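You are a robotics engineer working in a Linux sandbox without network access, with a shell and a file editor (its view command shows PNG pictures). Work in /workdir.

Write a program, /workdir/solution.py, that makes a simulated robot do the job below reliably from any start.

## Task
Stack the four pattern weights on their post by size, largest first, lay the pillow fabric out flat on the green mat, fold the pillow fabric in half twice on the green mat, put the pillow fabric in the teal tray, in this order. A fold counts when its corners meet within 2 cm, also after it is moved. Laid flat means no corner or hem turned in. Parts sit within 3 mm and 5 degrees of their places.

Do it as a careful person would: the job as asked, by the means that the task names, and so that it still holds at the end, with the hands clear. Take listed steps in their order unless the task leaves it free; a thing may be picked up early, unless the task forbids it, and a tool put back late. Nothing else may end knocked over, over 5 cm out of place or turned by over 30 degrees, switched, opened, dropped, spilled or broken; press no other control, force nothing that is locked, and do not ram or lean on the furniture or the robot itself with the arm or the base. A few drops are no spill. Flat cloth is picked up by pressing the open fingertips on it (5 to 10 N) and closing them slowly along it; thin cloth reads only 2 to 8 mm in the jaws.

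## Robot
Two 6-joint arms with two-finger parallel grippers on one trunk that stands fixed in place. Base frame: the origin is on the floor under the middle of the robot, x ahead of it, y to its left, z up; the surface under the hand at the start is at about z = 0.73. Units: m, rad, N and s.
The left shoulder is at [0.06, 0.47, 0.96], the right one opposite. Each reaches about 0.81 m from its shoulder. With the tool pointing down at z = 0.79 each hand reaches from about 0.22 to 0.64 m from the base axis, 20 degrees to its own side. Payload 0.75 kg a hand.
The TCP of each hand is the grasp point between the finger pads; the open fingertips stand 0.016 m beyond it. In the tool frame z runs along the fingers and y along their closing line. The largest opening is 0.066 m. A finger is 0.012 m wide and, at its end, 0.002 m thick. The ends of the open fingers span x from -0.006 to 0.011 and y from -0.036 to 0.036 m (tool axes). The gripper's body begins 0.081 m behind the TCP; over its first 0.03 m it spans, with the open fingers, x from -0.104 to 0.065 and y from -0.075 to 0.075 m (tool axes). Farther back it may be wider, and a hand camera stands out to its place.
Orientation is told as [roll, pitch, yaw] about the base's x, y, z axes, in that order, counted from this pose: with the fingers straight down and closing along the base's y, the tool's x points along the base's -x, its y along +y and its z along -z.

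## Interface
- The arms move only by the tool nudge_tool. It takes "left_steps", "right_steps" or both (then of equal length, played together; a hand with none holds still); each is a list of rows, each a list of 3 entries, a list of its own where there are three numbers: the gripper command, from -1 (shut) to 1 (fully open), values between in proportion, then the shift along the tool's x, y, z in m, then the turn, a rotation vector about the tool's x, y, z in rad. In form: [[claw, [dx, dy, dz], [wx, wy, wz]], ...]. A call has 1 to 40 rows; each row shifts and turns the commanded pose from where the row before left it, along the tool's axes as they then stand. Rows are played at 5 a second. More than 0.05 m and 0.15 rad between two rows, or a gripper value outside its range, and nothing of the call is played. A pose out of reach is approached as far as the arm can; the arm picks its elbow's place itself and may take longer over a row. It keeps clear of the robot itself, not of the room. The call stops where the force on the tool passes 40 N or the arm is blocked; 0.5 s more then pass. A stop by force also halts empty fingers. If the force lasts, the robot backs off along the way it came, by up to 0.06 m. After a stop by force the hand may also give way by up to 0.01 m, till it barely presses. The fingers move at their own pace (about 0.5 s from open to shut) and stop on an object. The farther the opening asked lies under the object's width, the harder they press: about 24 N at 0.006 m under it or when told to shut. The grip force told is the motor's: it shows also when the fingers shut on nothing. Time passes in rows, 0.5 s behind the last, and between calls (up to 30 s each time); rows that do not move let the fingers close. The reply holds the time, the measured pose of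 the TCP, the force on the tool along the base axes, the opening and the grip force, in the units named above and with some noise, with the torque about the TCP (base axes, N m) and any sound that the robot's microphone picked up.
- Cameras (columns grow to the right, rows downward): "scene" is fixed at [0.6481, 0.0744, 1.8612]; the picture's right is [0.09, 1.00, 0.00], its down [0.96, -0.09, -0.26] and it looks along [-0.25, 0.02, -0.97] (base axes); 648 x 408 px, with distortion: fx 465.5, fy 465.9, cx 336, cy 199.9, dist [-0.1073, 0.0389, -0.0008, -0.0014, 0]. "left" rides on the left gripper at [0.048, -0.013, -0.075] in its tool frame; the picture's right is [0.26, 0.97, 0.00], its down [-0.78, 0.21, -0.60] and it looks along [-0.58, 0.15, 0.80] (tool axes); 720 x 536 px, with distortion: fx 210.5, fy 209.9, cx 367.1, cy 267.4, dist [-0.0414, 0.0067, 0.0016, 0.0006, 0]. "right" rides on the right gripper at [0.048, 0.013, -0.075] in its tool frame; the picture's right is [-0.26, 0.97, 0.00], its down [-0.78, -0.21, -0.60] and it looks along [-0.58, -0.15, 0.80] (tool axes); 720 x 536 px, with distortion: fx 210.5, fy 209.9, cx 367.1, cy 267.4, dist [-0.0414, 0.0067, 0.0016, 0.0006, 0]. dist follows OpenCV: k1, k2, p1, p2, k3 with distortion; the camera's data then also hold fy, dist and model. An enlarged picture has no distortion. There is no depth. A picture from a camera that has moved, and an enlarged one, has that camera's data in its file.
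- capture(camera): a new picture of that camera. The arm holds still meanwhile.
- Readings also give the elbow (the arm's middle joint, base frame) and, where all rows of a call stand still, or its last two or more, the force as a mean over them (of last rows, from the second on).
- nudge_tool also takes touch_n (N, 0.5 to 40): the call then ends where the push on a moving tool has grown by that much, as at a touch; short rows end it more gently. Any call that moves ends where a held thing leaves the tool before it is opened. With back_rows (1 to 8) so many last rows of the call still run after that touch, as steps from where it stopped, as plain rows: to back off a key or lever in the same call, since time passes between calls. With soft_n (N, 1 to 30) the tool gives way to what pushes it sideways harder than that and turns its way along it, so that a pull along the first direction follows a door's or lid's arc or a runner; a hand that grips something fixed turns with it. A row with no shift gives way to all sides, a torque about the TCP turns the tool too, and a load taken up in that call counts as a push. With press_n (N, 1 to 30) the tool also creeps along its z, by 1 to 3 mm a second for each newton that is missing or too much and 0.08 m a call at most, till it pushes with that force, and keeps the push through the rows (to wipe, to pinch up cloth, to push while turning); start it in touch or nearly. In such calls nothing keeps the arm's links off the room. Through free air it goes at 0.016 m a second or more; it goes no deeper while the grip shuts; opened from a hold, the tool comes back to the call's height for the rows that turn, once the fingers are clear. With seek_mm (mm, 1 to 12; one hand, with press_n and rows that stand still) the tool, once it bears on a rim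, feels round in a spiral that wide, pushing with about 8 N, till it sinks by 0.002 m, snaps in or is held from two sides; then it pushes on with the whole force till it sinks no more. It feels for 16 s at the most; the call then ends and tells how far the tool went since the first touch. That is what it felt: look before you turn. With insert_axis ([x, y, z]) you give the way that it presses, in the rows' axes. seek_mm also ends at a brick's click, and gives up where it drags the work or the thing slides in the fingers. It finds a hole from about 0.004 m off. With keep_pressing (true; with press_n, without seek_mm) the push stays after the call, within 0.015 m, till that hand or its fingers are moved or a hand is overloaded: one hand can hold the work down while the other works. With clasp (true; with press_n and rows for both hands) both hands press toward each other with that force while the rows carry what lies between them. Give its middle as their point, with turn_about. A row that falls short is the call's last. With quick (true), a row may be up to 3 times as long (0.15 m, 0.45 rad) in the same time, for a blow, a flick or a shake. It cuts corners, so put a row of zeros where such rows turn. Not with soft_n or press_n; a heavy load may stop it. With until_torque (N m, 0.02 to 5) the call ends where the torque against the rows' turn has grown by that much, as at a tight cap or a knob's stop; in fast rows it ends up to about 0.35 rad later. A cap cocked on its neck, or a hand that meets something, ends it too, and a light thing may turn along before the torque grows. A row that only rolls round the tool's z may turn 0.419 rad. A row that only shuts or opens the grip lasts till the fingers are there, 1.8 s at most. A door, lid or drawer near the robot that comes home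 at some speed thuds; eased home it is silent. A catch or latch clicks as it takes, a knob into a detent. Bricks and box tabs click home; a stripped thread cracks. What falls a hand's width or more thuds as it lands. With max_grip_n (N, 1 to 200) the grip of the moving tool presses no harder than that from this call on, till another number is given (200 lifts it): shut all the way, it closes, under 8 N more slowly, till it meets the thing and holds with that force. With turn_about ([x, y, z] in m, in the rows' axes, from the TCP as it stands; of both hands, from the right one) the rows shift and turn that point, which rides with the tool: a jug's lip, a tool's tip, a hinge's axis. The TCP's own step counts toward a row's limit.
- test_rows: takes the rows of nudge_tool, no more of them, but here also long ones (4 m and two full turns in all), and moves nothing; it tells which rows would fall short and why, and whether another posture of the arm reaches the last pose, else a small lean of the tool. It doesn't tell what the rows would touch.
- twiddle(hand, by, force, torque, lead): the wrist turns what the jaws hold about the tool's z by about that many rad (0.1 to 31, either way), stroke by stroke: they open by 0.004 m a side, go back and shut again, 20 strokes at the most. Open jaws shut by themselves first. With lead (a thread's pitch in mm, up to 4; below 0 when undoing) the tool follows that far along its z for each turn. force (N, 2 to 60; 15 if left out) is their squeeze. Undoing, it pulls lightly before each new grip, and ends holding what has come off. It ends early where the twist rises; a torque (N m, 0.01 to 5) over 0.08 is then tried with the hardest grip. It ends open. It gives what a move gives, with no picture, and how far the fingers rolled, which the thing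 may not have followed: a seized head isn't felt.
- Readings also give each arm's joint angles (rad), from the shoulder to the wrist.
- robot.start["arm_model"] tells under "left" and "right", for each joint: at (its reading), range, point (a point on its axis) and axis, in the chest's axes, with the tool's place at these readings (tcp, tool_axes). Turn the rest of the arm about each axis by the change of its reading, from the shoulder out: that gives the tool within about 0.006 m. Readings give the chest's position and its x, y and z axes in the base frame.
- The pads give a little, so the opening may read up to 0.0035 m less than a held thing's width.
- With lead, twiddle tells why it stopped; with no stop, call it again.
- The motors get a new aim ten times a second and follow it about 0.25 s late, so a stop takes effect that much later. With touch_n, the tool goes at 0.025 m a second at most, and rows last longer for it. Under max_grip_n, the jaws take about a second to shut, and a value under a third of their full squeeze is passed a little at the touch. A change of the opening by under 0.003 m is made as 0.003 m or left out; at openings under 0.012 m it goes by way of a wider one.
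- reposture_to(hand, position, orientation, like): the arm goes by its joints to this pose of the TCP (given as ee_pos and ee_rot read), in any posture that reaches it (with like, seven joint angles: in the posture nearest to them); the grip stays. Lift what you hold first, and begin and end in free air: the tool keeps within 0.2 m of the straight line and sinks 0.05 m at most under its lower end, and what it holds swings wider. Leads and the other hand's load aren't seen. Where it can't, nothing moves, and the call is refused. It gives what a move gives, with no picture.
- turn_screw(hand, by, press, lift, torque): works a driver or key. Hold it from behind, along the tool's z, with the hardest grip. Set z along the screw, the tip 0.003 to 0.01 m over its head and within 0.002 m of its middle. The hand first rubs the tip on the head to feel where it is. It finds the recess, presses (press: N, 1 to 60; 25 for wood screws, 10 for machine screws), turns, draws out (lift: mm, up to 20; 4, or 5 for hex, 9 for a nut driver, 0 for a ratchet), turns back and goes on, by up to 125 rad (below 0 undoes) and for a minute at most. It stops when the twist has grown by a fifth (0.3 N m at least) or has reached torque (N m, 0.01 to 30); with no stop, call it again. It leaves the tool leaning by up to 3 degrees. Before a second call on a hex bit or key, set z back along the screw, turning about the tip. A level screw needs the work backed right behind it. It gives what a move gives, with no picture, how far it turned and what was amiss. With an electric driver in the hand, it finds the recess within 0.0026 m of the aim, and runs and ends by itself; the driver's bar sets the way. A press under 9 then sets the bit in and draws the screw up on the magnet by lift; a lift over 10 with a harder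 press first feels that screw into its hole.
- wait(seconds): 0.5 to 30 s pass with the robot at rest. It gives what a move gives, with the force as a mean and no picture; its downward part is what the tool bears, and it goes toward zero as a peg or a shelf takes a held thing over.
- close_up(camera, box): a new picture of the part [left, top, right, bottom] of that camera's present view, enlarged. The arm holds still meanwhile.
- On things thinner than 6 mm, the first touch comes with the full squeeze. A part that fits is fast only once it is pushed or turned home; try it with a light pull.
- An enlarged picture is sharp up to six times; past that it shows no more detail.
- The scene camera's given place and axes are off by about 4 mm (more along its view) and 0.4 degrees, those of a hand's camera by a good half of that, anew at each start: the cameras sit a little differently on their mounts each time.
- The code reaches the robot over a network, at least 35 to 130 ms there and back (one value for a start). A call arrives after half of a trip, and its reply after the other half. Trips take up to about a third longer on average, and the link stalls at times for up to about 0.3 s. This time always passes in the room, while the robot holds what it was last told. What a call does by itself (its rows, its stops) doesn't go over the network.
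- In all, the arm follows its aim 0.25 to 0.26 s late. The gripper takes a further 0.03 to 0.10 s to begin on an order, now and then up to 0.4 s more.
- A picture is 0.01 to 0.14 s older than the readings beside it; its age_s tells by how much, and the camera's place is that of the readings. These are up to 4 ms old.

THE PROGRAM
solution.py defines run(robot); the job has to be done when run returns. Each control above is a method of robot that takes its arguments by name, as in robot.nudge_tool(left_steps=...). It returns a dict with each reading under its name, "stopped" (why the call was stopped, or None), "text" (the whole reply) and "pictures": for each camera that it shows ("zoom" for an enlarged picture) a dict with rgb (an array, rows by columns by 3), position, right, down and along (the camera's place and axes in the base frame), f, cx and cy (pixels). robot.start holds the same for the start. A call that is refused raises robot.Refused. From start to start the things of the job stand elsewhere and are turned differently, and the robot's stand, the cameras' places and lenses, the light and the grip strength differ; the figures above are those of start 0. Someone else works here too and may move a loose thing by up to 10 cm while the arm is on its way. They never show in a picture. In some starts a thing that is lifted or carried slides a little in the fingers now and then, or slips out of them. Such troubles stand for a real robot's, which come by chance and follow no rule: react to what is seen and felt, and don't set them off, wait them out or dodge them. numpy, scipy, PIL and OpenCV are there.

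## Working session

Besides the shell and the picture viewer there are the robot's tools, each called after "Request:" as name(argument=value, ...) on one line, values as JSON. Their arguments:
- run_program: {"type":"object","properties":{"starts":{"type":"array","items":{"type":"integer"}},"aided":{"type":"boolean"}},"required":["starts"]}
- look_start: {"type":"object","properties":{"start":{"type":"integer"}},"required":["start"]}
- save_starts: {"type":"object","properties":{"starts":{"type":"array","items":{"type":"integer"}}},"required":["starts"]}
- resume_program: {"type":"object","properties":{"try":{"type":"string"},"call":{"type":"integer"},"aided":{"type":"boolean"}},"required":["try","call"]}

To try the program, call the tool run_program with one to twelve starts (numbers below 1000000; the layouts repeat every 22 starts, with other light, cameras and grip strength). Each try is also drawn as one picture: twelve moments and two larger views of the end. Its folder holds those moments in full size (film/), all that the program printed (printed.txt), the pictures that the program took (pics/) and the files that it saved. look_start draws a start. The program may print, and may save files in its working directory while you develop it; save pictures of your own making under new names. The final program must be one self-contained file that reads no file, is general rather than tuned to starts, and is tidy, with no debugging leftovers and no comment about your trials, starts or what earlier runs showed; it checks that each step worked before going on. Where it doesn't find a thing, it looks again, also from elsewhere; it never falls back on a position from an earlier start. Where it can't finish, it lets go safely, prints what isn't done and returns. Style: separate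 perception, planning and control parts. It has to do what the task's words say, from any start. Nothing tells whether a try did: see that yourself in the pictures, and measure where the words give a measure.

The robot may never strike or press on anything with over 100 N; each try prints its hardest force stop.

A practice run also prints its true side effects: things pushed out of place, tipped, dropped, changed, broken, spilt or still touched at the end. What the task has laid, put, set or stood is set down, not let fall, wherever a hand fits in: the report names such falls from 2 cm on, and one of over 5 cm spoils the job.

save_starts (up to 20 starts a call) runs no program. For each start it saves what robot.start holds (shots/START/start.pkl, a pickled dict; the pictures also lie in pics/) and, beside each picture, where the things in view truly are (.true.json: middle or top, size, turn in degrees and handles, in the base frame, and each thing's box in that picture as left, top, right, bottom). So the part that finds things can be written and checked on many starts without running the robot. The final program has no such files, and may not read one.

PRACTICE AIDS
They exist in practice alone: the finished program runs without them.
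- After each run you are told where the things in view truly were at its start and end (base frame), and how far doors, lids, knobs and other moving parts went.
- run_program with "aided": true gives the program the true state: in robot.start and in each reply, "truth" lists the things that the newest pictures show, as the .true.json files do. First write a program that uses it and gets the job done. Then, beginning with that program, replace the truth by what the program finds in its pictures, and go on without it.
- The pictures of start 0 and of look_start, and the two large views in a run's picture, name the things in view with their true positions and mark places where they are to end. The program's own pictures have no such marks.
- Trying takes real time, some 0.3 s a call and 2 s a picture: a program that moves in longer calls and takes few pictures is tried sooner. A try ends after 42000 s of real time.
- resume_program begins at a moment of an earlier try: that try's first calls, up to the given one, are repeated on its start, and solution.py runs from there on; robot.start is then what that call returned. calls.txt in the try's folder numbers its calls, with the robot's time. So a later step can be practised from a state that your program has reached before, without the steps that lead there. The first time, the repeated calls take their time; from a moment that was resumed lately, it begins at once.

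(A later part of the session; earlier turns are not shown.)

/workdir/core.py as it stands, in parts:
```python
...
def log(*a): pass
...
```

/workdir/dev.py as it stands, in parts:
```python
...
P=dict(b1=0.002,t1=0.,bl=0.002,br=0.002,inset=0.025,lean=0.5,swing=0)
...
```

Request:
run_program(starts=[22,23,24,25,26,27,28,30,31,32,33,34], aided=true)

```text
start 22: the program ran to its end; ended at 707 s after 493 calls; force stops 0; side effects: none; picture: runs/133_start22/film.png
truly, at the start (base frame, m): weight post middle [0.554, -0.252, 0.772], turned 93.0 degrees; large pattern weight middle [0.424, -0.294, 0.744], turned -69.0 degrees; medium pattern weight middle [0.313, -0.263, 0.744], turned -69.0 degrees; small pattern weight middle [0.332, -0.328, 0.744], turned -79.0 degrees; tiny pattern weight middle [0.396, -0.222, 0.744], turned -69.0 degrees; pillow fabric middle [0.685, 0.479, 0.753], its own corners [[0.739, 0.59, 0.745], [0.573, 0.54, 0.739], [0.615, 0.371, 0.739], [0.809, 0.431, 0.747]], 27% lying open; green mat top [0.475, 0.075, 0.73], turned 90.0 degrees; fabric tray top [0.39, 0.48, 0.734], turned -93.0 degrees; pattern weight tray middle [0.369, -0.283, 0.736], turned -69.0 degrees; teal tray middle [0.39, 0.48, 0.75], turned -93.0 degrees
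truly, at the end (base frame, m): weight post middle [0.554, -0.252, 0.772], turned 93.0 degrees; large pattern weight middle [0.424, -0.294, 0.744], turned -69.0 degrees; medium pattern weight middle [0.313, -0.263, 0.744], turned -69.0 degrees; small pattern weight middle [0.332, -0.328, 0.744], turned -79.0 degrees; tiny pattern weight middle [0.396, -0.222, 0.744], turned -69.0 degrees; pillow fabric middle [0.397, 0.462, 0.742], its own corners [[0.311, 0.379, 0.737], [0.416, 0.489, 0.739], [0.312, 0.355, 0.777], [0.309, 0.388, 0.737]], 26% lying open; green mat top [0.475, 0.075, 0.73], turned 90.0 degrees; fabric tray top [0.39, 0.48, 0.734], turned -93.0 degrees; pattern weight tray middle [0.369, -0.283, 0.736], turned -69.0 degrees; teal tray middle [0.39, 0.48, 0.75], turned -93.0 degrees

start 23: the program ran to its end; ended at 296 s after 197 calls; force stops 0; side effects: none; picture: runs/133_start23/film.png
truly, at the start (base frame, m): weight post middle [0.565, -0.33, 0.772], turned -36.0 degrees; large pattern weight middle [0.406, -0.416, 0.744], turned -94.0 degrees; medium pattern weight middle [0.318, -0.342, 0.744], turned -94.0 degrees; small pattern weight middle [0.331, -0.428, 0.744], turned -92.0 degrees; tiny pattern weight middle [0.412, -0.34, 0.744], turned -94.0 degrees; pillow fabric middle [0.647, 0.384, 0.753], its own corners [[0.762, 0.43, 0.745], [0.605, 0.505, 0.739], [0.523, 0.352, 0.739], [0.706, 0.266, 0.747]], 28% lying open; green mat top [0.475, -0.025, 0.73], turned 90.0 degrees; fabric tray top [0.37, 0.328, 0.734], turned -85.0 degrees; teal tray middle [0.37, 0.328, 0.75], turned -85.0 degrees; pattern weight tray middle [0.362, -0.383, 0.736], turned -94.0 degrees
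truly, at the end (base frame, m): weight post middle [0.565, -0.33, 0.772], turned -36.0 degrees; large pattern weight middle [0.406, -0.416, 0.744], turned -94.0 degrees; medium pattern weight middle [0.318, -0.342, 0.744], turned -94.0 degrees; small pattern weight middle [0.331, -0.428, 0.744], turned -92.0 degrees; tiny pattern weight middle [0.412, -0.34, 0.744], turned -94.0 degrees; pillow fabric middle [0.38, 0.304, 0.739], its own corners [[0.308, 0.206, 0.75], [0.312, 0.211, 0.734], [0.308, 0.203, 0.736], [0.308, 0.196, 0.746]], 26% lying open; green mat top [0.475, -0.025, 0.73], turned 90.0 degrees; fabric tray top [0.37, 0.328, 0.734], turned -85.0 degrees; teal tray middle [0.37, 0.328, 0.75], turned -85.0 degrees; pattern weight tray middle [0.362, -0.383, 0.736], turned -94.0 degrees

start 24: the program ran to its end; ended at 488 s after 335 calls; force stops 3, the hardest at 87 N; side effects: remnant basket was pushed out of place; picture: runs/133_start24/film.png
truly, at the start (base frame, m): weight post middle [0.533, -0.404, 0.772], turned 109.0 degrees; large pattern weight middle [0.398, -0.451, 0.744], turned -98.0 degrees; medium pattern weight middle [0.315, -0.371, 0.744], turned -98.0 degrees; small pattern weight middle [0.305, -0.449, 0.744], turned -98.0 degrees; tiny pattern weight middle [0.409, -0.375, 0.744], turned -98.0 degrees; pillow fabric middle [0.696, 0.342, 0.753], its own corners [[0.748, 0.454, 0.745], [0.583, 0.402, 0.739], [0.628, 0.234, 0.739], [0.82, 0.296, 0.747]], 27% lying open; green mat top [0.475, -0.025, 0.73], turned 90.0 degrees; fabric tray top [0.383, 0.321, 0.734], turned -81.0 degrees; pattern weight tray middle [0.356, -0.415, 0.736], turned -98.0 degrees; teal tray middle [0.383, 0.321, 0.75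], turned -81.0 degrees
truly, at the end (base frame, m): weight post middle [0.533, -0.404, 0.772], turned 109.0 degrees; large pattern weight middle [0.398, -0.451, 0.744], turned -98.0 degrees; medium pattern weight middle [0.315, -0.371, 0.744], turned -98.0 degrees; small pattern weight middle [0.305, -0.449, 0.744], turned -98.0 degrees; tiny pattern weight middle [0.409, -0.375, 0.744], turned -98.0 degrees; pillow fabric middle [0.43, -0.05, 0.731], its own corners [[0.281, -0.274, 0.731], [0.264, 0.156, 0.731], [0.562, 0.17, 0.731], [0.588, -0.262, 0.731]], 98% lying open; green mat top [0.475, -0.025, 0.73], turned 90.0 degrees; fabric tray top [0.388, 0.349, 0.734], turned -77.0 degrees; teal tray middle [0.388, 0.349, 0.75], turned -77.0 degrees; remnant basket middle [0.461, 0.284, 0.8], turned -42.0 degrees; pattern weight tray middle [0.356, -0.415, 0.736], turned -98.0 degrees

start 25: the program ran to its end; ended at 533 s after 375 calls; force stops 0; side effects: none; picture: runs/133_start25/film.png
truly, at the start (base frame, m): weight post middle [0.569, -0.28, 0.772], turned -178.0 degrees; large pattern weight middle [0.437, -0.343, 0.744], turned -105.0 degrees; medium pattern weight middle [0.364, -0.253, 0.744], turned -105.0 degrees; small pattern weight middle [0.331, -0.317, 0.744], turned -63.0 degrees; tiny pattern weight middle [0.457, -0.268, 0.744], turned -105.0 degrees; pillow fabric middle [0.679, 0.483, 0.753], its own corners [[0.743, 0.588, 0.745], [0.573, 0.554, 0.739], [0.6, 0.382, 0.739], [0.798, 0.423, 0.747]], 28% lying open; green mat top [0.475, 0.075, 0.73], turned 90.0 degrees; fabric tray top [0.384, 0.413, 0.734], turned -91.0 degrees; teal tray middle [0.384, 0.413, 0.75], turned -91.0 degrees; pattern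 weight tray middle [0.399, -0.302, 0.736], turned -105.0 degrees
truly, at the end (base frame, m): weight post middle [0.569, -0.28, 0.772], turned -178.0 degrees; large pattern weight middle [0.437, -0.343, 0.744], turned -105.0 degrees; medium pattern weight middle [0.364, -0.253, 0.744], turned -105.0 degrees; small pattern weight middle [0.331, -0.317, 0.744], turned -63.0 degrees; tiny pattern weight middle [0.457, -0.268, 0.744], turned -105.0 degrees; pillow fabric middle [0.469, 0.049, 0.733], its own corners [[0.323, -0.179, 0.741], [0.328, 0.23, 0.754], [0.612, 0.2, 0.733], [0.631, -0.143, 0.732]], 89% lying open; green mat top [0.475, 0.075, 0.73], turned 90.0 degrees; fabric tray top [0.384, 0.413, 0.734], turned -91.0 degrees; pattern weight tray middle [0.399, -0.302, 0.736], turned -105.0 degrees; teal tray middle [0.384, 0.413, 0.75], turned -91.0 degrees

start 26: the program ran to its end; ended at 297 s after 211 calls; force stops 0; side effects: none; picture: runs/133_start26/film.png
truly, at the start (base frame, m): weight post middle [0.562, -0.352, 0.772], turned 2.0 degrees; large pattern weight middle [0.422, -0.427, 0.744], turned 68.0 degrees; medium pattern weight middle [0.326, -0.364, 0.744], turned -77.0 degrees; small pattern weight middle [0.344, -0.44, 0.744], turned -77.0 degrees; tiny pattern weight middle [0.415, -0.334, 0.744], turned -77.0 degrees; pillow fabric middle [0.63, 0.399, 0.753], its own corners [[0.716, 0.488, 0.745], [0.543, 0.492, 0.739], [0.53, 0.319, 0.739], [0.733, 0.315, 0.747]], 27% lying open; green mat top [0.475, -0.025, 0.73], turned 90.0 degrees; fabric tray top [0.368, 0.356, 0.734], turned -88.0 degrees; pattern weight tray middle [0.38, -0.39, 0.736], turned -77.0 degrees; teal tray middle [0.368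, 0.356, 0.75], turned -88.0 degrees
truly, at the end (base frame, m): weight post middle [0.562, -0.352, 0.772], turned 2.0 degrees; large pattern weight middle [0.422, -0.427, 0.744], turned 68.0 degrees; medium pattern weight middle [0.326, -0.364, 0.744], turned -77.0 degrees; small pattern weight middle [0.344, -0.44, 0.744], turned -77.0 degrees; tiny pattern weight middle [0.415, -0.334, 0.744], turned -77.0 degrees; pillow fabric middle [0.362, 0.333, 0.744], its own corners [[0.466, 0.322, 0.747], [0.303, 0.238, 0.735], [0.301, 0.227, 0.752], [0.294, 0.246, 0.747]], 24% lying open; green mat top [0.475, -0.025, 0.73], turned 90.0 degrees; fabric tray top [0.368, 0.356, 0.734], turned -88.0 degrees; teal tray middle [0.368, 0.356, 0.75], turned -88.0 degrees; pattern weight tray middle [0.38, -0.39, 0.736], turned -77.0 degrees

start 27: the program ran to its end; ended at 330 s after 219 calls; force stops 1, the hardest at 51 N; side effects: none; picture: runs/133_start27/film.png
truly, at the start (base frame, m): weight post middle [0.574, -0.277, 0.772], turned -60.0 degrees; large pattern weight middle [0.428, -0.377, 0.744], turned -82.0 degrees; medium pattern weight middle [0.344, -0.328, 0.744], turned -149.0 degrees; small pattern weight middle [0.337, -0.4, 0.744], turned -82.0 degrees; tiny pattern weight middle [0.419, -0.289, 0.744], turned 31.0 degrees; pillow fabric middle [0.681, 0.434, 0.753], its own corners [[0.752, 0.535, 0.745], [0.58, 0.512, 0.739], [0.594, 0.339, 0.739], [0.795, 0.367, 0.747]], 27% lying open; green mat top [0.475, 0.025, 0.73], turned 90.0 degrees; fabric tray top [0.385, 0.412, 0.734], turned -86.0 degrees; pattern weight tray middle [0.377, -0.354, 0.736], turned -82.0 degrees; teal tray middle [0.385, 0.412, 0.75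], turned -86.0 degrees
truly, at the end (base frame, m): weight post middle [0.574, -0.277, 0.772], turned -60.0 degrees; large pattern weight middle [0.428, -0.377, 0.744], turned -82.0 degrees; medium pattern weight middle [0.344, -0.328, 0.744], turned -149.0 degrees; small pattern weight middle [0.337, -0.4, 0.744], turned -82.0 degrees; tiny pattern weight middle [0.419, -0.289, 0.744], turned 31.0 degrees; pillow fabric middle [0.388, 0.393, 0.739], its own corners [[0.313, 0.295, 0.747], [0.319, 0.288, 0.735], [0.315, 0.281, 0.737], [0.319, 0.289, 0.737]], 27% lying open; green mat top [0.475, 0.025, 0.73], turned 90.0 degrees; fabric tray top [0.385, 0.412, 0.734], turned -86.0 degrees; pattern weight tray middle [0.377, -0.354, 0.736], turned -82.0 degrees; teal tray middle [0.385, 0.412, 0.75], turned -86.0 degrees

start 28: the program ran to its end; ended at 503 s after 344 calls; force stops 0; side effects: none; picture: runs/133_start28/film.png
truly, at the start (base frame, m): weight post middle [0.544, -0.309, 0.772], turned -153.0 degrees; large pattern weight middle [0.416, -0.442, 0.744], turned -94.0 degrees; medium pattern weight middle [0.328, -0.368, 0.744], turned -94.0 degrees; small pattern weight middle [0.325, -0.454, 0.744], turned -151.0 degrees; tiny pattern weight middle [0.421, -0.365, 0.744], turned -94.0 degrees; pillow fabric middle [0.656, 0.328, 0.753], its own corners [[0.773, 0.368, 0.745], [0.621, 0.451, 0.739], [0.53, 0.303, 0.739], [0.709, 0.207, 0.747]], 27% lying open; green mat top [0.475, -0.025, 0.73], turned 90.0 degrees; fabric tray top [0.366, 0.381, 0.734], turned -96.0 degrees; pattern weight tray middle [0.371, -0.409, 0.736], turned -94.0 degrees; teal tray middle [0.366, 0.381, 0.75], turned -96.0 degrees
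truly, at the end (base frame, m): weight post middle [0.544, -0.309, 0.772], turned -153.0 degrees; large pattern weight middle [0.416, -0.442, 0.744], turned -94.0 degrees; medium pattern weight middle [0.328, -0.368, 0.744], turned -94.0 degrees; small pattern weight middle [0.325, -0.454, 0.744], turned -151.0 degrees; tiny pattern weight middle [0.421, -0.365, 0.744], turned -94.0 degrees; pillow fabric middle [0.452, -0.028, 0.733], its own corners [[0.312, 0.197, 0.731], [0.323, -0.217, 0.731], [0.616, -0.241, 0.733], [0.551, 0.181, 0.733]], 92% lying open; green mat top [0.475, -0.025, 0.73], turned 90.0 degrees; fabric tray top [0.366, 0.381, 0.734], turned -96.0 degrees; teal tray middle [0.366, 0.381, 0.75], turned -96.0 degrees; pattern weight tray middle [0.371, -0.409, 0.736], turned -94.0 degrees

start 30: the program ran to its end; ended at 309 s after 223 calls; force stops 1, the hardest at 55 N; side effects: none; picture: runs/133_start30/film.png
truly, at the start (base frame, m): weight post middle [0.56, -0.364, 0.772], turned -36.0 degrees; large pattern weight middle [0.422, -0.431, 0.744], turned -90.0 degrees; medium pattern weight middle [0.329, -0.364, 0.744], turned -90.0 degrees; small pattern weight middle [0.329, -0.442, 0.744], turned -90.0 degrees; tiny pattern weight middle [0.407, -0.353, 0.744], turned -172.0 degrees; pillow fabric middle [0.647, 0.311, 0.753], its own corners [[0.718, 0.412, 0.745], [0.546, 0.39, 0.739], [0.56, 0.217, 0.739], [0.761, 0.244, 0.747]], 28% lying open; green mat top [0.475, -0.025, 0.73], turned 90.0 degrees; fabric tray top [0.398, 0.363, 0.734], turned -87.0 degrees; pattern weight tray middle [0.375, -0.401, 0.736], turned -90.0 degrees; teal tray middle [0.398, 0.363, 0.75], turned -87.0 degrees
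truly, at the end (base frame, m): weight post middle [0.56, -0.364, 0.772], turned -36.0 degrees; large pattern weight middle [0.422, -0.431, 0.744], turned -90.0 degrees; medium pattern weight middle [0.329, -0.364, 0.744], turned -90.0 degrees; small pattern weight middle [0.329, -0.442, 0.744], turned -90.0 degrees; tiny pattern weight middle [0.407, -0.353, 0.744], turned -172.0 degrees; pillow fabric middle [0.418, -0.047, 0.737], its own corners [[0.515, -0.102, 0.742], [0.53, -0.085, 0.731], [0.544, -0.087, 0.731], [0.54, -0.09, 0.739]], 28% lying open; green mat top [0.475, -0.025, 0.73], turned 90.0 degrees; fabric tray top [0.398, 0.363, 0.734], turned -87.0 degrees; teal tray middle [0.398, 0.363, 0.75], turned -87.0 degrees; pattern weight tray middle [0.375, -0.401, 0.736], turned -90.0 degrees

start 31: the program ran to its end; ended at 460 s after 322 calls; force stops 0; side effects: none; picture: runs/133_start31/film.png
truly, at the start (base frame, m): weight post middle [0.588, -0.411, 0.772], turned -172.0 degrees; large pattern weight middle [0.381, -0.424, 0.744], turned 70.0 degrees; medium pattern weight middle [0.339, -0.336, 0.744], turned -109.0 degrees; small pattern weight middle [0.313, -0.41, 0.744], turned -109.0 degrees; tiny pattern weight middle [0.429, -0.358, 0.744], turned -109.0 degrees; pillow fabric middle [0.633, 0.353, 0.753], its own corners [[0.741, 0.412, 0.745], [0.577, 0.468, 0.739], [0.514, 0.306, 0.739], [0.706, 0.242, 0.747]], 27% lying open; green mat top [0.475, -0.025, 0.73], turned 90.0 degrees; fabric tray top [0.367, 0.395, 0.734], turned -91.0 degrees; teal tray middle [0.367, 0.395, 0.75], turned -91.0 degrees; pattern weight tray middle [0.37, -0.387, 0.736], turned -109.0 degrees
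truly, at the end (base frame, m): weight post middle [0.588, -0.411, 0.772], turned -172.0 degrees; large pattern weight middle [0.381, -0.424, 0.744], turned 70.0 degrees; medium pattern weight middle [0.339, -0.336, 0.744], turned -109.0 degrees; small pattern weight middle [0.313, -0.41, 0.744], turned -109.0 degrees; tiny pattern weight middle [0.429, -0.358, 0.744], turned -109.0 degrees; pillow fabric middle [0.37, 0.38, 0.738], its own corners [[0.27, 0.298, 0.743], [0.297, 0.29, 0.735], [0.297, 0.275, 0.735], [0.302, 0.273, 0.746]], 28% lying open; green mat top [0.475, -0.025, 0.73], turned 90.0 degrees; fabric tray top [0.367, 0.395, 0.734], turned -91.0 degrees; pattern weight tray middle [0.37, -0.387, 0.736], turned -109.0 degrees; teal tray middle [0.367, 0.395, 0.75], turned -91.0 degrees

start 32: the program ran to its end; ended at 507 s after 359 calls; force stops 0; side effects: pillow fabric is still touched; picture: runs/133_start32/film.png
truly, at the start (base frame, m): weight post middle [0.583, -0.274, 0.772], turned 79.0 degrees; large pattern weight middle [0.467, -0.388, 0.744], turned -84.0 degrees; medium pattern weight middle [0.367, -0.329, 0.744], turned -84.0 degrees; small pattern weight middle [0.375, -0.407, 0.744], turned -84.0 degrees; tiny pattern weight middle [0.477, -0.314, 0.744], turned 145.0 degrees; pillow fabric middle [0.664, 0.413, 0.753], its own corners [[0.736, 0.513, 0.745], [0.564, 0.493, 0.739], [0.577, 0.319, 0.739], [0.778, 0.345, 0.747]], 27% lying open; green mat top [0.525, 0.025, 0.73], turned 90.0 degrees; fabric tray top [0.407, 0.382, 0.734], turned -88.0 degrees; teal tray middle [0.407, 0.382, 0.75], turned -88.0 degrees; pattern weight tray middle [0.417, -0.363, 0.736], turned -84.0 degrees
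truly, at the end (base frame, m): weight post middle [0.583, -0.274, 0.772], turned 79.0 degrees; large pattern weight middle [0.467, -0.388, 0.744], turned -84.0 degrees; medium pattern weight middle [0.367, -0.329, 0.744], turned -84.0 degrees; small pattern weight middle [0.375, -0.407, 0.744], turned -84.0 degrees; tiny pattern weight middle [0.477, -0.314, 0.744], turned 145.0 degrees; pillow fabric middle [0.599, 0.026, 0.749], its own corners [[0.627, -0.235, 0.731], [0.462, 0.098, 0.751], [0.615, 0.249, 0.821], [0.615, 0.026, 0.731]], 37% lying open; green mat top [0.525, 0.025, 0.73], turned 90.0 degrees; fabric tray top [0.407, 0.382, 0.734], turned -88.0 degrees; remnant basket middle [0.665, 0.41, 0.76], turned -84.0 degrees; teal tray middle [0.407, 0.382, 0.75], turned -88.0 degrees; pattern weight tray middle [0.417, -0.363, 0.736], turned -84.0 degrees

start 33: the program ran to its end; ended at 492 s after 326 calls; force stops 0; side effects: pillow fabric is still touched; picture: runs/133_start33/film.png
truly, at the start (base frame, m): weight post middle [0.55, -0.311, 0.772], turned -159.0 degrees; large pattern weight middle [0.385, -0.442, 0.744], turned -89.0 degrees; medium pattern weight middle [0.291, -0.376, 0.744], turned -89.0 degrees; small pattern weight middle [0.277, -0.453, 0.744], turned -16.0 degrees; tiny pattern weight middle [0.394, -0.366, 0.744], turned 1.0 degrees; pillow fabric middle [0.659, 0.388, 0.753], its own corners [[0.718, 0.496, 0.745], [0.55, 0.454, 0.739], [0.584, 0.283, 0.739], [0.78, 0.334, 0.747]], 27% lying open; green mat top [0.475, -0.025, 0.73], turned 90.0 degrees; fabric tray top [0.379, 0.34, 0.734], turned -80.0 degrees; pattern weight tray middle [0.337, -0.413, 0.736], turned -89.0 degrees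; teal tray middle [0.379, 0.34, 0.75], turned -80.0 degrees
truly, at the end (base frame, m): weight post middle [0.55, -0.311, 0.772], turned -159.0 degrees; large pattern weight middle [0.385, -0.442, 0.744], turned -89.0 degrees; medium pattern weight middle [0.291, -0.376, 0.744], turned -89.0 degrees; small pattern weight middle [0.277, -0.453, 0.744], turned -16.0 degrees; pillow fabric middle [0.407, -0.037, 0.746], its own corners [[0.405, -0.213, 0.769], [0.399, 0.083, 0.735], [0.441, 0.112, 0.732], [0.413, -0.189, 0.732]], 33% lying open; green mat top [0.475, -0.025, 0.73], turned 90.0 degrees; fabric tray top [0.377, 0.35, 0.734], turned -83.0 degrees; pattern weight tray middle [0.337, -0.413, 0.736], turned -89.0 degrees; teal tray middle [0.377, 0.35, 0.75], turned -83.0 degrees

start 34: the program ran to its end; ended at 384 s after 259 calls; force stops 1, the hardest at 47 N; side effects: none; picture: runs/133_start34/film.png
truly, at the start (base frame, m): weight post middle [0.611, -0.281, 0.772], turned -6.0 degrees; large pattern weight middle [0.476, -0.364, 0.744], turned -85.0 degrees; medium pattern weight middle [0.377, -0.305, 0.744], turned -85.0 degrees; small pattern weight middle [0.385, -0.383, 0.744], turned -85.0 degrees; tiny pattern weight middle [0.455, -0.307, 0.744], turned 6.0 degrees; pillow fabric middle [0.657, 0.45, 0.753], its own corners [[0.732, 0.547, 0.745], [0.56, 0.533, 0.739], [0.566, 0.359, 0.739], [0.767, 0.377, 0.747]], 27% lying open; green mat top [0.525, 0.025, 0.73], turned 90.0 degrees; fabric tray top [0.406, 0.435, 0.734], turned -88.0 degrees; teal tray middle [0.406, 0.435, 0.75], turned -88.0 degrees; pattern weight tray middle [0.427, -0.339, 0.736], turned -85.0 degrees
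truly, at the end (base frame, m): weight post middle [0.611, -0.281, 0.772], turned -6.0 degrees; large pattern weight middle [0.476, -0.364, 0.744], turned -85.0 degrees; medium pattern weight middle [0.377, -0.305, 0.744], turned -85.0 degrees; small pattern weight middle [0.385, -0.383, 0.744], turned -85.0 degrees; tiny pattern weight middle [0.455, -0.307, 0.744], turned 6.0 degrees; pillow fabric middle [0.408, 0.415, 0.739], its own corners [[0.333, 0.317, 0.744], [0.336, 0.312, 0.738], [0.331, 0.308, 0.74], [0.336, 0.317, 0.744]], 25% lying open; green mat top [0.525, 0.025, 0.73], turned 90.0 degrees; fabric tray top [0.406, 0.435, 0.734], turned -88.0 degrees; pattern weight tray middle [0.427, -0.339, 0.736], turned -85.0 degrees; teal tray middle [0.406, 0.435, 0.75], turned -88.0 degrees
```

```bash
cd /workdir && cat > tmp/nf.sh <<'E'
#!/bin/bash
# fold-related notes only
for d in /workdir/runs/$1_start*; do echo "== ${d##*/}"; awk '/NOTE FLAT/{on=1} on||/MISHAP|FAILED|STOP.*force|Trace/{print} /MISHAP/{on=0}' $d/log.txt | grep -E "NOTE|PINCH|STOP|Trace|Error" | grep -vE "left the tool|NOTE P |NOTE P$" | sed -E 's/^\[([0-9]+) [0-9]+s [0-9]+r\] */\1 /; s/NOTE //; s/stopped in row [0-9]+ //; s/; the commanded.*//; s/PINCHED (.)[a-z]+ 0.00/P\1/; s/the force on the tool passed its limit at/F/; s/\(the readings.*//; s/^[0-9]+ (size|P[lr]|axis|near|end|\[|in )/\1/' | cut -c1-110 | tr '\n' '|'; echo; done
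E
bash tmp/nf.sh 133
```

```text
== 133_start22
126 FLAT 166 -1.0|axis 0.87 0 -0.04|axis 0.76 -1 -0.04|Pl23|Pr23|143 FOLD[18,-438,0][15,-441,0]|size [18,14] 1.044|axis 0.52 6 -0.04|150 right 0-3[-8,3,0]1-2[-10,7,0]|154 FOLD[-421,-4,0][-423,0,0]|size [15,3] 1.037|near [-8,3,0]|Pr23|Pl42|end [519,11]|[-37,1,49] [-46,-7,19]|[-22,9,53] [-46,9,47]|[16,-3,4] [-5,-8,20]|175 FOLD[26,[-10,-4,21],[-6,4,1],[6,-1,1],[10,1,5]]|size [23,3] 1.083|189 FOLD[16,[-3,-4,9],[-8,4,1],[2,-1,2],[8,2,5]]|size [23,3] 1.084|200 FOLD[16,[-4,4,10],[5,8,1],[-2,-2,2],[1,-8,5]]|size [20,6] 1.088|Pl21|Pl23|Pl23|Pl21|Pl23|245 MISHAP the jaws get no clean hold of all layers|389 FLAT 538 1.0|axis 0.74 -1 0.04|axis 0.87 0 0.04|Pl23|Pr23|406 FOLD[10,436,4][14,435,8]|size [18,11] 1.039|axis 0.6 -6 0.04|413 right 0-3[8,7,-4]1-2[8,3,-1]|417 FOLD[428,15,5][428,11,8]|size [19,9] 1.039|near [8,3,-1]|Pr96|Pl34|Pr21|Pr26|end [452,-63]|[-58,1,48] [-137,26,18]|[-55,0,43] [-145,24,10]|[-23,-6,0] [-144,25,13]|454 FOLD[146,[43,-3,3],[-101,22,16],[20,-9,3],[38,-9,9]]|size [13,-7] 0.944|468 FOLD[148,[45,-6,2],[-100,22,15],[16,-8,3],[38,-10,8]]|size [14,-4] 0.952|479 FOLD[157,[-22,-43,2],[60,92,14],[-14,-14,3],[-24,-35,8]]|size [10,0] 0.944|Pl55|493 FOLD[173,[-26,-24,7],[79,86,9],[-25,-48,47],[-28,-15,7]]|size [14,-16] 0.958|in 11|493 DONE 706|
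== 133_start23
105 FLAT 147 -1.0|axis 0.86 -1 -0.04|axis 0.78 2 -0.04|Pl21|Pr23|125 FOLD[80,-431,0][78,-431,1]|size [19,13] 1.046|axis 0.76 7 -0.04|132 right 0-3[-10,5,0]1-2[-11,6,0]|136 FOLD[-433,-6,0][-434,-5,0]|size [21,9] 1.043|near [-10,5,0]|Pr25|Pl51|end [509,-13]|[-32,4,50] [-43,1,20]|[-29,13,64] [-53,5,28]|[24,-4,0] [2,-1,16]|157 FOLD[27,[-7,2,17],[-9,3,1],[0,-5,1],[15,-1,1]]|size [19,11] 1.086|171 FOLD[24,[-2,0,11],[-10,4,1],[-2,-4,1],[14,0,1]]|size [19,9] 1.087|182 FOLD[25,[-1,1,11],[2,11,1],[-5,1,1],[3,-14,1]]|size [19,9] 1.071|Pl51|197 FOLD[19,[-1,2,20],[3,7,4],[-1,-1,6],[-1,-8,16]]|size [18,-11] 1.007|in 8|197 DONE 294|
== 133_start24
51 MISHAP no corner of the fabric hangs free|55 STOP (left hand): F 87 N |65 STOP (left hand): F 77 N |67 STOP (left hand): F 46 N |335 FAILED time|
== 133_start25
168 MISHAP no corner of the fabric hangs free|196 MISHAP no corner of the fabric hangs free|375 FAILED time|
== 133_start26
105 FLAT 138 -1.0|axis 0.89 0 -0.04|axis 0.77 1 -0.04|Pl19|Pr22|Pl22|136 FOLD[146,-344,0][155,-358,0]|size [12,-28] 0.735|axis 0.27 -22 -0.04|143 right 0-3[-12,15,0]1-2[-17,-2,1]|147 FOLD[-419,7,-1][-424,-10,0]|size [30,-5] 0.754|near [-12,15,0]|Pr25|Pl28|end [495,-6]|[-34,2,20] [-94,160,4]|[-44,4,27] [-114,167,15]|[-15,1,16] [-97,174,10]|171 FOLD[-97,174,10][-33,6,17]|size [30,1] 0.944|185 FOLD[-91,176,12][-22,8,11]|size [30,1] 0.946|196 FOLD[143,136,16][-2,23,12]|size [31,2] 0.935|Pl34|211 FOLD[190,[125,64,17],[-38,-20,5],[-40,-31,22],[-47,-12,17]]|size [30,-13] 0.876|in 6|211 DONE 296|
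== 133_start27
117 FLAT 164 -1.0|axis 0.87 0 0.0|axis 0.77 0 -0.04|Pl2|Pr24|Pl24|146 FOLD[44,-436,0][41,-435,1]|size [20,12] 1.046|axis 0.62 7 -0.04|153 right 0-3[-9,-1,-1]1-2[-11,5,0]|157 FOLD[-416,-20,0][-418,-14,1]|size [14,0] 1.021|near [-9,-1,-1]|162 STOP (left hand): F 51 N |Pr22|Pl45|end [516,13]|[-31,2,44] [-42,-4,17]|[-22,14,45] [-61,2,18]|[5,3,1] [-22,-5,19]|180 FOLD[38,[-20,-3,20],[2,2,1],[12,-3,1],[6,5,2]]|size [18,10] 1.078|194 FOLD[19,[-8,-4,11],[-2,2,1],[8,-3,1],[2,5,3]]|size [18,11] 1.08|205 FOLD[19,[-5,8,11],[2,3,1],[-2,-8,1],[4,-2,2]]|size [19,11] 1.073|Pl41|219 FOLD[17,[-4,7,17],[2,0,5],[-2,-7,7],[2,1,7]]|size [15,-3] 1.019|in 13|219 DONE 328|
== 133_start28
242 MISHAP the fabric shows no long hem|344 FAILED time|
== 133_start30
126 FLAT 164 -1.0|axis 0 0 0|axis 0.78 1 -0.04|Pl23|Pr2|Pr2|Pr25|162 FOLD[17,-440,0][18,-441,0]|size [20,17] 1.048|axis 0.57 7 -0.04|169 right 0-3[-13,1,0]1-2[-13,4,0]|173 FOLD[-402,-47,0][-402,-44,0]|size [15,1] 1.011|near [-13,1,0]|177 STOP (left hand): F 55 N |Pr29|Pl26|end [535,-7]|[-30,-15,46] [-38,-13,17]|[-48,-27,39] [-60,-17,20]|[10,-5,8] [-14,-17,11]|195 FOLD[34,[-17,-11,12],[-2,6,1],[12,4,1],[8,1,9]]|size [-48,354] 1.563|195 MISHAP the fabric's corners do not meet|199 MISHAP a tip of the fabric is out of reach|203 MISHAP a tip of the fabric is out of reach|207 MISHAP a tip of the fabric is out of reach|211 MISHAP a tip of the fabric is out of reach|215 MISHAP a tip of the fabric is out of reach|219 MISHAP a tip of the fabric is out of reach|223 MISHAP a tip of the fabric is out of reach|223 FAILED a tip of the fabric is out of reach|
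== 133_start31
212 FLAT 288 -1.0|axis 0.84 0 0.0|axis 0.78 0 -0.04|Pl2|Pr22|Pl2|Pl22|250 FOLD[-17,-437,0][-15,-438,0]|size [20,13] 1.049|axis 0.69 5 -0.04|257 right 0-3[-11,3,0]1-2[-11,3,0]|261 FOLD[-423,8,0][-423,8,0]|size [18,1] 1.024|near [-11,3,0]|Pr27|Pl32|end [516,8]|[-29,0,42] [-34,5,19]|[-36,10,42] [-45,18,34]|[12,2,9] [-3,2,22]|282 FOLD[26,[-8,2,23],[-5,0,1],[6,-4,1],[7,2,10]]|size [12,4] 1.042|296 FOLD[15,[-3,1,13],[-7,2,1],[3,-3,1],[7,1,8]]|size [13,3] 1.042|307 FOLD[15,[0,2,13],[1,8,1],[-2,-4,1],[2,-6,8]]|size [13,5] 1.047|Pl83|322 FOLD[40,[-22,14,13],[6,6,5],[6,-9,5],[10,-11,16]]|size [31,11] 1.116|in 4|322 DONE 458|
== 133_start32
186 MISHAP no corner of the fabric hangs free|359 FAILED time|
== 133_start33
166 FLAT 232 -1.0|axis 0.89 -2 0.0|axis 0.8 -1 0.0|Pl2|Pr2|Pl2|Pr2|Pl2|Pr2|Pl25|Pr2|Pr2|223 MISHAP the jaws get no clean hold of all layers|310 MISHAP no corner of the fabric hangs free|326 FAILED time|
== 133_start34
168 FLAT 231 -1.0|axis 0.84 -3 -0.04|axis 0.74 0 0.0|Pl22|Pr22|185 FOLD[3,-434,-2][4,-438,-1]|size [21,11] 1.049|axis 0.64 3 -0.04|192 right 0-3[-6,2,-1]1-2[-10,2,0]|196 FOLD[-429,-1,-3][-433,-1,-2]|size [18,8] 1.032|near [-6,2,-1]|201 STOP (left hand): F 47 N |Pr3|Pl37|end [535,20]|[-38,0,39] [-40,11,27]|[-28,17,42] [-42,18,42]|[1,4,9] [-9,1,16]|219 FOLD[23,[-9,1,18],[0,0,2],[8,-4,3],[1,4,11]]|size [13,12] 1.068|233 FOLD[11,[-4,0,7],[-2,0,2],[6,-4,3],[0,3,8]]|size [13,12] 1.067|244 FOLD[12,[-1,4,8],[0,2,2],[-3,-7,3],[3,0,8]]|size [15,10] 1.048|Pl4|259 FOLD[11,[-1,4,14],[2,-2,8],[-3,-6,10],[2,4,14]]|size [10,1] 1.005|in 12|259 DONE 382|
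```

```bash
cd /workdir && ls && wc -l src/* && cat src/80_fold.py
```

```text
cam.py
core.py
cors.py
dev.py
e1.py
e10.py
e11.py
e12.py
e13.py
e14.py
e15.py
e16.py
e17.py
e18.py
e19.py
e2.py
e20.py
e21.py
e22.py
e23.py
e24.py
e25.py
e26.py
e27.py
e28.py
e29.py
e3.py
e30.py
e31.py
e32.py
e33.py
e34.py
e35.py
e36.py
e37.py
e38.py
e39.py
e4.py
e40.py
e41.py
e42.py
e43.py
e44.py
e45.py
e46.py
e47.py
e48.py
e49.py
e5.py
e50.py
e51.py
e52.py
e53.py
e54.py
e55.py
e56.py
e57.py
e58.py
e59.py
e6.py
e60.py
e61.py
e62.py
e63.py
e64.py
e65.py
e66.py
e67.py
e68.py
e69.py
e7.py
e70.py
e71.py
e8.py
e9.py
ed.py
fitm.py
kin.py
ld.py
mk.py
mont.py
pick.py
pics
reg.py
runs
shots
solution.py
src
start0
summ.py
tmp
tops.py
v.sh
xb.py
xf.py
xlib.py
   145 src/00_head.py
   195 src/10_view.py
   119 src/15_things.py
   219 src/20_fabric_view.py
   140 src/30_arm.py
    70 src/35_reach.py
    26 src/38_weight_plan.py
   275 src/40_fabric_plan.py
   177 src/50_rig.py
   143 src/55_hands.py
    62 src/60_calib.py
   140 src/65_weights.py
   251 src/75_fabric.py
   147 src/80_fold.py
  2109 total
def centre_on_crease(rig, grips):
    """Look from just above the grips, and tell them as shifted onto the fabric's middle line."""
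    rig.move({hand: raised(grip, 0.02) for hand, grip in grips.items()}, rest=1)
    centred = {}
    for hand, grip in grips.items():
        across = unit(grip.axes[:2, 1])
        centred[hand] = shifted(grip, across * (mirror_line(rig.hand_view(hand), grip.point, across) or 0.0))
    return centred


def take_pleats(rig, grips, pleat, aside, follow=np.zeros(2)):
    """Gather all layers in clean pleats, while the hands follow the closing fingers by some shift; tells the grips.

    Jaws that have not got one let it out, and try a little aside."""
    held, trying = {}, grips
    for way in (1, -2, 1.5, -1, 0):
        if not press_down(rig, trying, pleat.push):
            raise Mishap("a hand was stopped on its way")
        close_along(rig, trying, follow, FABRIC_GRIP)
        held.update({hand: shifted(grip, follow) for hand, grip in trying.items()})
        rig.move({hand: raised(held[hand], 0.012) for hand in trying}, speed=0.05, rest=2)
        for h in trying: log('PINCHED', h, rig.opening(h)); rig.hand_view(h)  #dev
        trying = {hand: grip for hand, grip in trying.items() if not pleat.thickness[0] < rig.opening(hand) < pleat.thickness[1]}
        if not trying:
            return held
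        press_down(rig, {hand: held[hand] for hand in trying})
        close_along(rig, trying, -follow, pleat.width)
        rig.move({hand: raised(grip, 0.03) for hand, grip in trying.items()}, speed=0.1)
        trying = {hand: shifted(grip, way * aside) for hand, grip in trying.items()}
    raise Mishap("the jaws get no clean hold of all layers")


def check_fold(seen, size):
    cg('FOLD'); log('NOTE size', ss(1000 * (np.sort(seen.box.size) - size)), round(seen.area / size.prod(), 3))  #dev
    if np.abs(np.sort(seen.box.size) - size).max() > 0.04:
        raise Mishap("the fabric's corners do not meet")
    return seen


def fold_lengthwise(rig, table, seen):
    """Lift the flat fabric by its middle line, so that its halves hang together, and trail it down as a strip."""
    grips, ahead = plan_crease_grips(rig.arms, table, seen), seen.box.axes[:, 0]
    if not travel(rig, grips, CREASE_PLEAT.width):
        raise Mishap("a hand was stopped on its way")
    grips = take_pleats(rig, centre_on_crease(rig, grips), CREASE_PLEAT, 0.004 * leftward(ahead))
    for paths in plan_trail(grips, ahead):
        lead(rig, paths, speed=0.12, rest=2)
    unscoop(rig, HANDS, -ahead, 0.03)
    return check_fold(look_afresh(rig, table), STRIP_SIZE)


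def turn_strip(rig, table, seen):
    """Turn the strip so that the end at which its lower layer stands out is the near one: that layer
    will go round the outside of the next fold. Tells the silhouette, and on which side it then is open."""
    side = lower_layers_end(rig.scene_view(above(seen.box.grown(-0.03).corners)), seen)
    swivel(rig, plan_strip_turn(rig.arms, table, seen.box, side), STROKING_JAWS)
    two(side)  #dev
    return check_fold(look_afresh(rig, table), STRIP_SIZE), side


def fold_crosswise(rig, table, seen, side):
    """Take the strip's near end, draw the strip within reach by it, and lay it on the far end."""
    grips, ahead = plan_end_grips(seen, side)
    if not travel(rig, grips, END_PLEAT.width):
        raise Mishap("a hand was stopped on its way")
    relate()  #dev
    grips = take_pleats(rig, grips, END_PLEAT, -0.002 * ahead, END_PLEAT.width / 2 * ahead)
    middle = (grips["left"].point + grips["right"].point)[:2] / 2
    back = max(0.225, table.mat.corners[:, 0].min() - 0.075) - middle[0]
    lead(rig, plan_end_carry(rig.arms, table, grips, middle, ahead, [(0.0, 0.03, 0.3), (back, 0.19, 0.3)]), speed=0.1, rest=2)
    middle, ahead = plan_end_place(look_at_fabric(rig, table), grips, side)

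    def lay(stations, **options):
        lead(rig, plan_end_carry(rig.arms, table, grips, middle, ahead, stations), **options)
        shot(rig, side)  #dev

    log('NOTE end', ss(1000 * middle))  #dev
    lay([(-0.21, 0.17, 0.3), (-0.125, 0.14, 0.3), (-0.056, 0.06, 0.3), (-0.048, 0.024, 0.3)], speed=0.08, rest=1)
    # The rear fingers draw back to let the end spring open; it falls forward as the front ones leave.
    lay([(-0.071, 0.032, 0.3)], speed=0.014, jaws=dict.fromkeys(HANDS, 0.05), rest=1)
    lay([(-0.053, 0.04, 0.3), (-0.023, 0.08, 0.3)], speed=0.05)
    if P.get('nopress'): return check_fold(look_afresh(rig, table), PACKET_SIZE)  #dev
    return press_end(rig, table, check_fold(look_afresh(rig, table), PACKET_SIZE), side)


def press_end(rig, table, seen, hand):
    """Tip the packet's uppermost end forward and press it flat: the grip has left a kink in it."""
    strokes = plan_end_presses(seen, hand)
    travel(rig, {hand: strokes[0][0]}, STROKING_JAWS)
    for *approach, end in strokes:
        rig.move({hand: approach}, speed=0.08)
        press_down(rig, {hand: end}, 10.0)
        rig.move({hand: raised(end, 0.035)}, speed=0.1)
    return check_fold(look_afresh(rig, table), PACKET_SIZE)


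def turn_packet(rig, table, seen):
    swivel(rig, {"left": plan_packet_turn(rig.arms["left"], table, seen.box)}, FULL_OPENING)
    return check_fold(look_afresh(rig, table), PACKET_SIZE)


def put_in_tray(rig, table, seen):
    """Take the packet by its closed end and draw it over the tray's wall, so that its layers stay lying on each other."""
    grips = {"left": plan_scoop(rig.arms["left"], table, seen)}
    travel(rig, grips, PACKET_PLEAT.width)
    take_pleats(rig, grips, PACKET_PLEAT, -0.004 * seen.box.axes[:, 1], PACKET_PLEAT.width / 2 * seen.box.axes[:, 1])
    survey(rig, table)
    tray = table.vessels["teal tray"].outline
    lead(rig, {"left": plan_tray_entry(tray)}, speed=0.08, rest=1)
    unscoop(rig, ["left"], tray.axes[:, 1], 0.04)
    seen = check_fold(look_afresh(rig, table), PACKET_SIZE)
    log('NOTE in', round(1000 * table.vessels["teal tray"].outline.depth(seen.rim).min()))  #dev
    if table.vessels["teal tray"].outline.depth(seen.rim).min() < -0.01:
        raise Mishap("the packet hangs over the tray's wall")


def put_fabric_away(rig, table, to_do):
    """Spread the fabric, fold it and put it in the tray; after a mishap it is taken up afresh."""
    tried = []
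    for _ in range(FABRIC_ROUNDS):
        try:
            to_do[:] = STEPS[1:]
            seen = spread_out(rig, table, tried)
            log('NOTE FLAT', round(Spy.t), true_slant()); draw(rig)  #dev
            to_do.pop(0)
            seen = fold_crosswise(rig, table, *turn_strip(rig, table, fold_lengthwise(rig, table, seen)))
            to_do.pop(0)
            put_in_tray(rig, table, turn_packet(rig, table, seen))
            if Spy.t < KEEP.get('again', 0): continue  #dev
            return to_do.pop(0)
        except Mishap as mishap:
            log('NOTE MISHAP', mishap)  #dev
            trouble = str(mishap)
            set_down(rig, table)
    raise StepFailed(trouble)


def run(robot):
    rig, to_do = Rig(robot), list(STEPS)
    try:
        table = Table(calibrate(rig))
        park(rig)
        survey(rig, table)
        stack_weights(rig, table)
        put_fabric_away(rig, table, to_do)
    except StepFailed as trouble:
        print(f"Stopped, as {trouble}. Not done: {'; '.join(to_do)}.")
```

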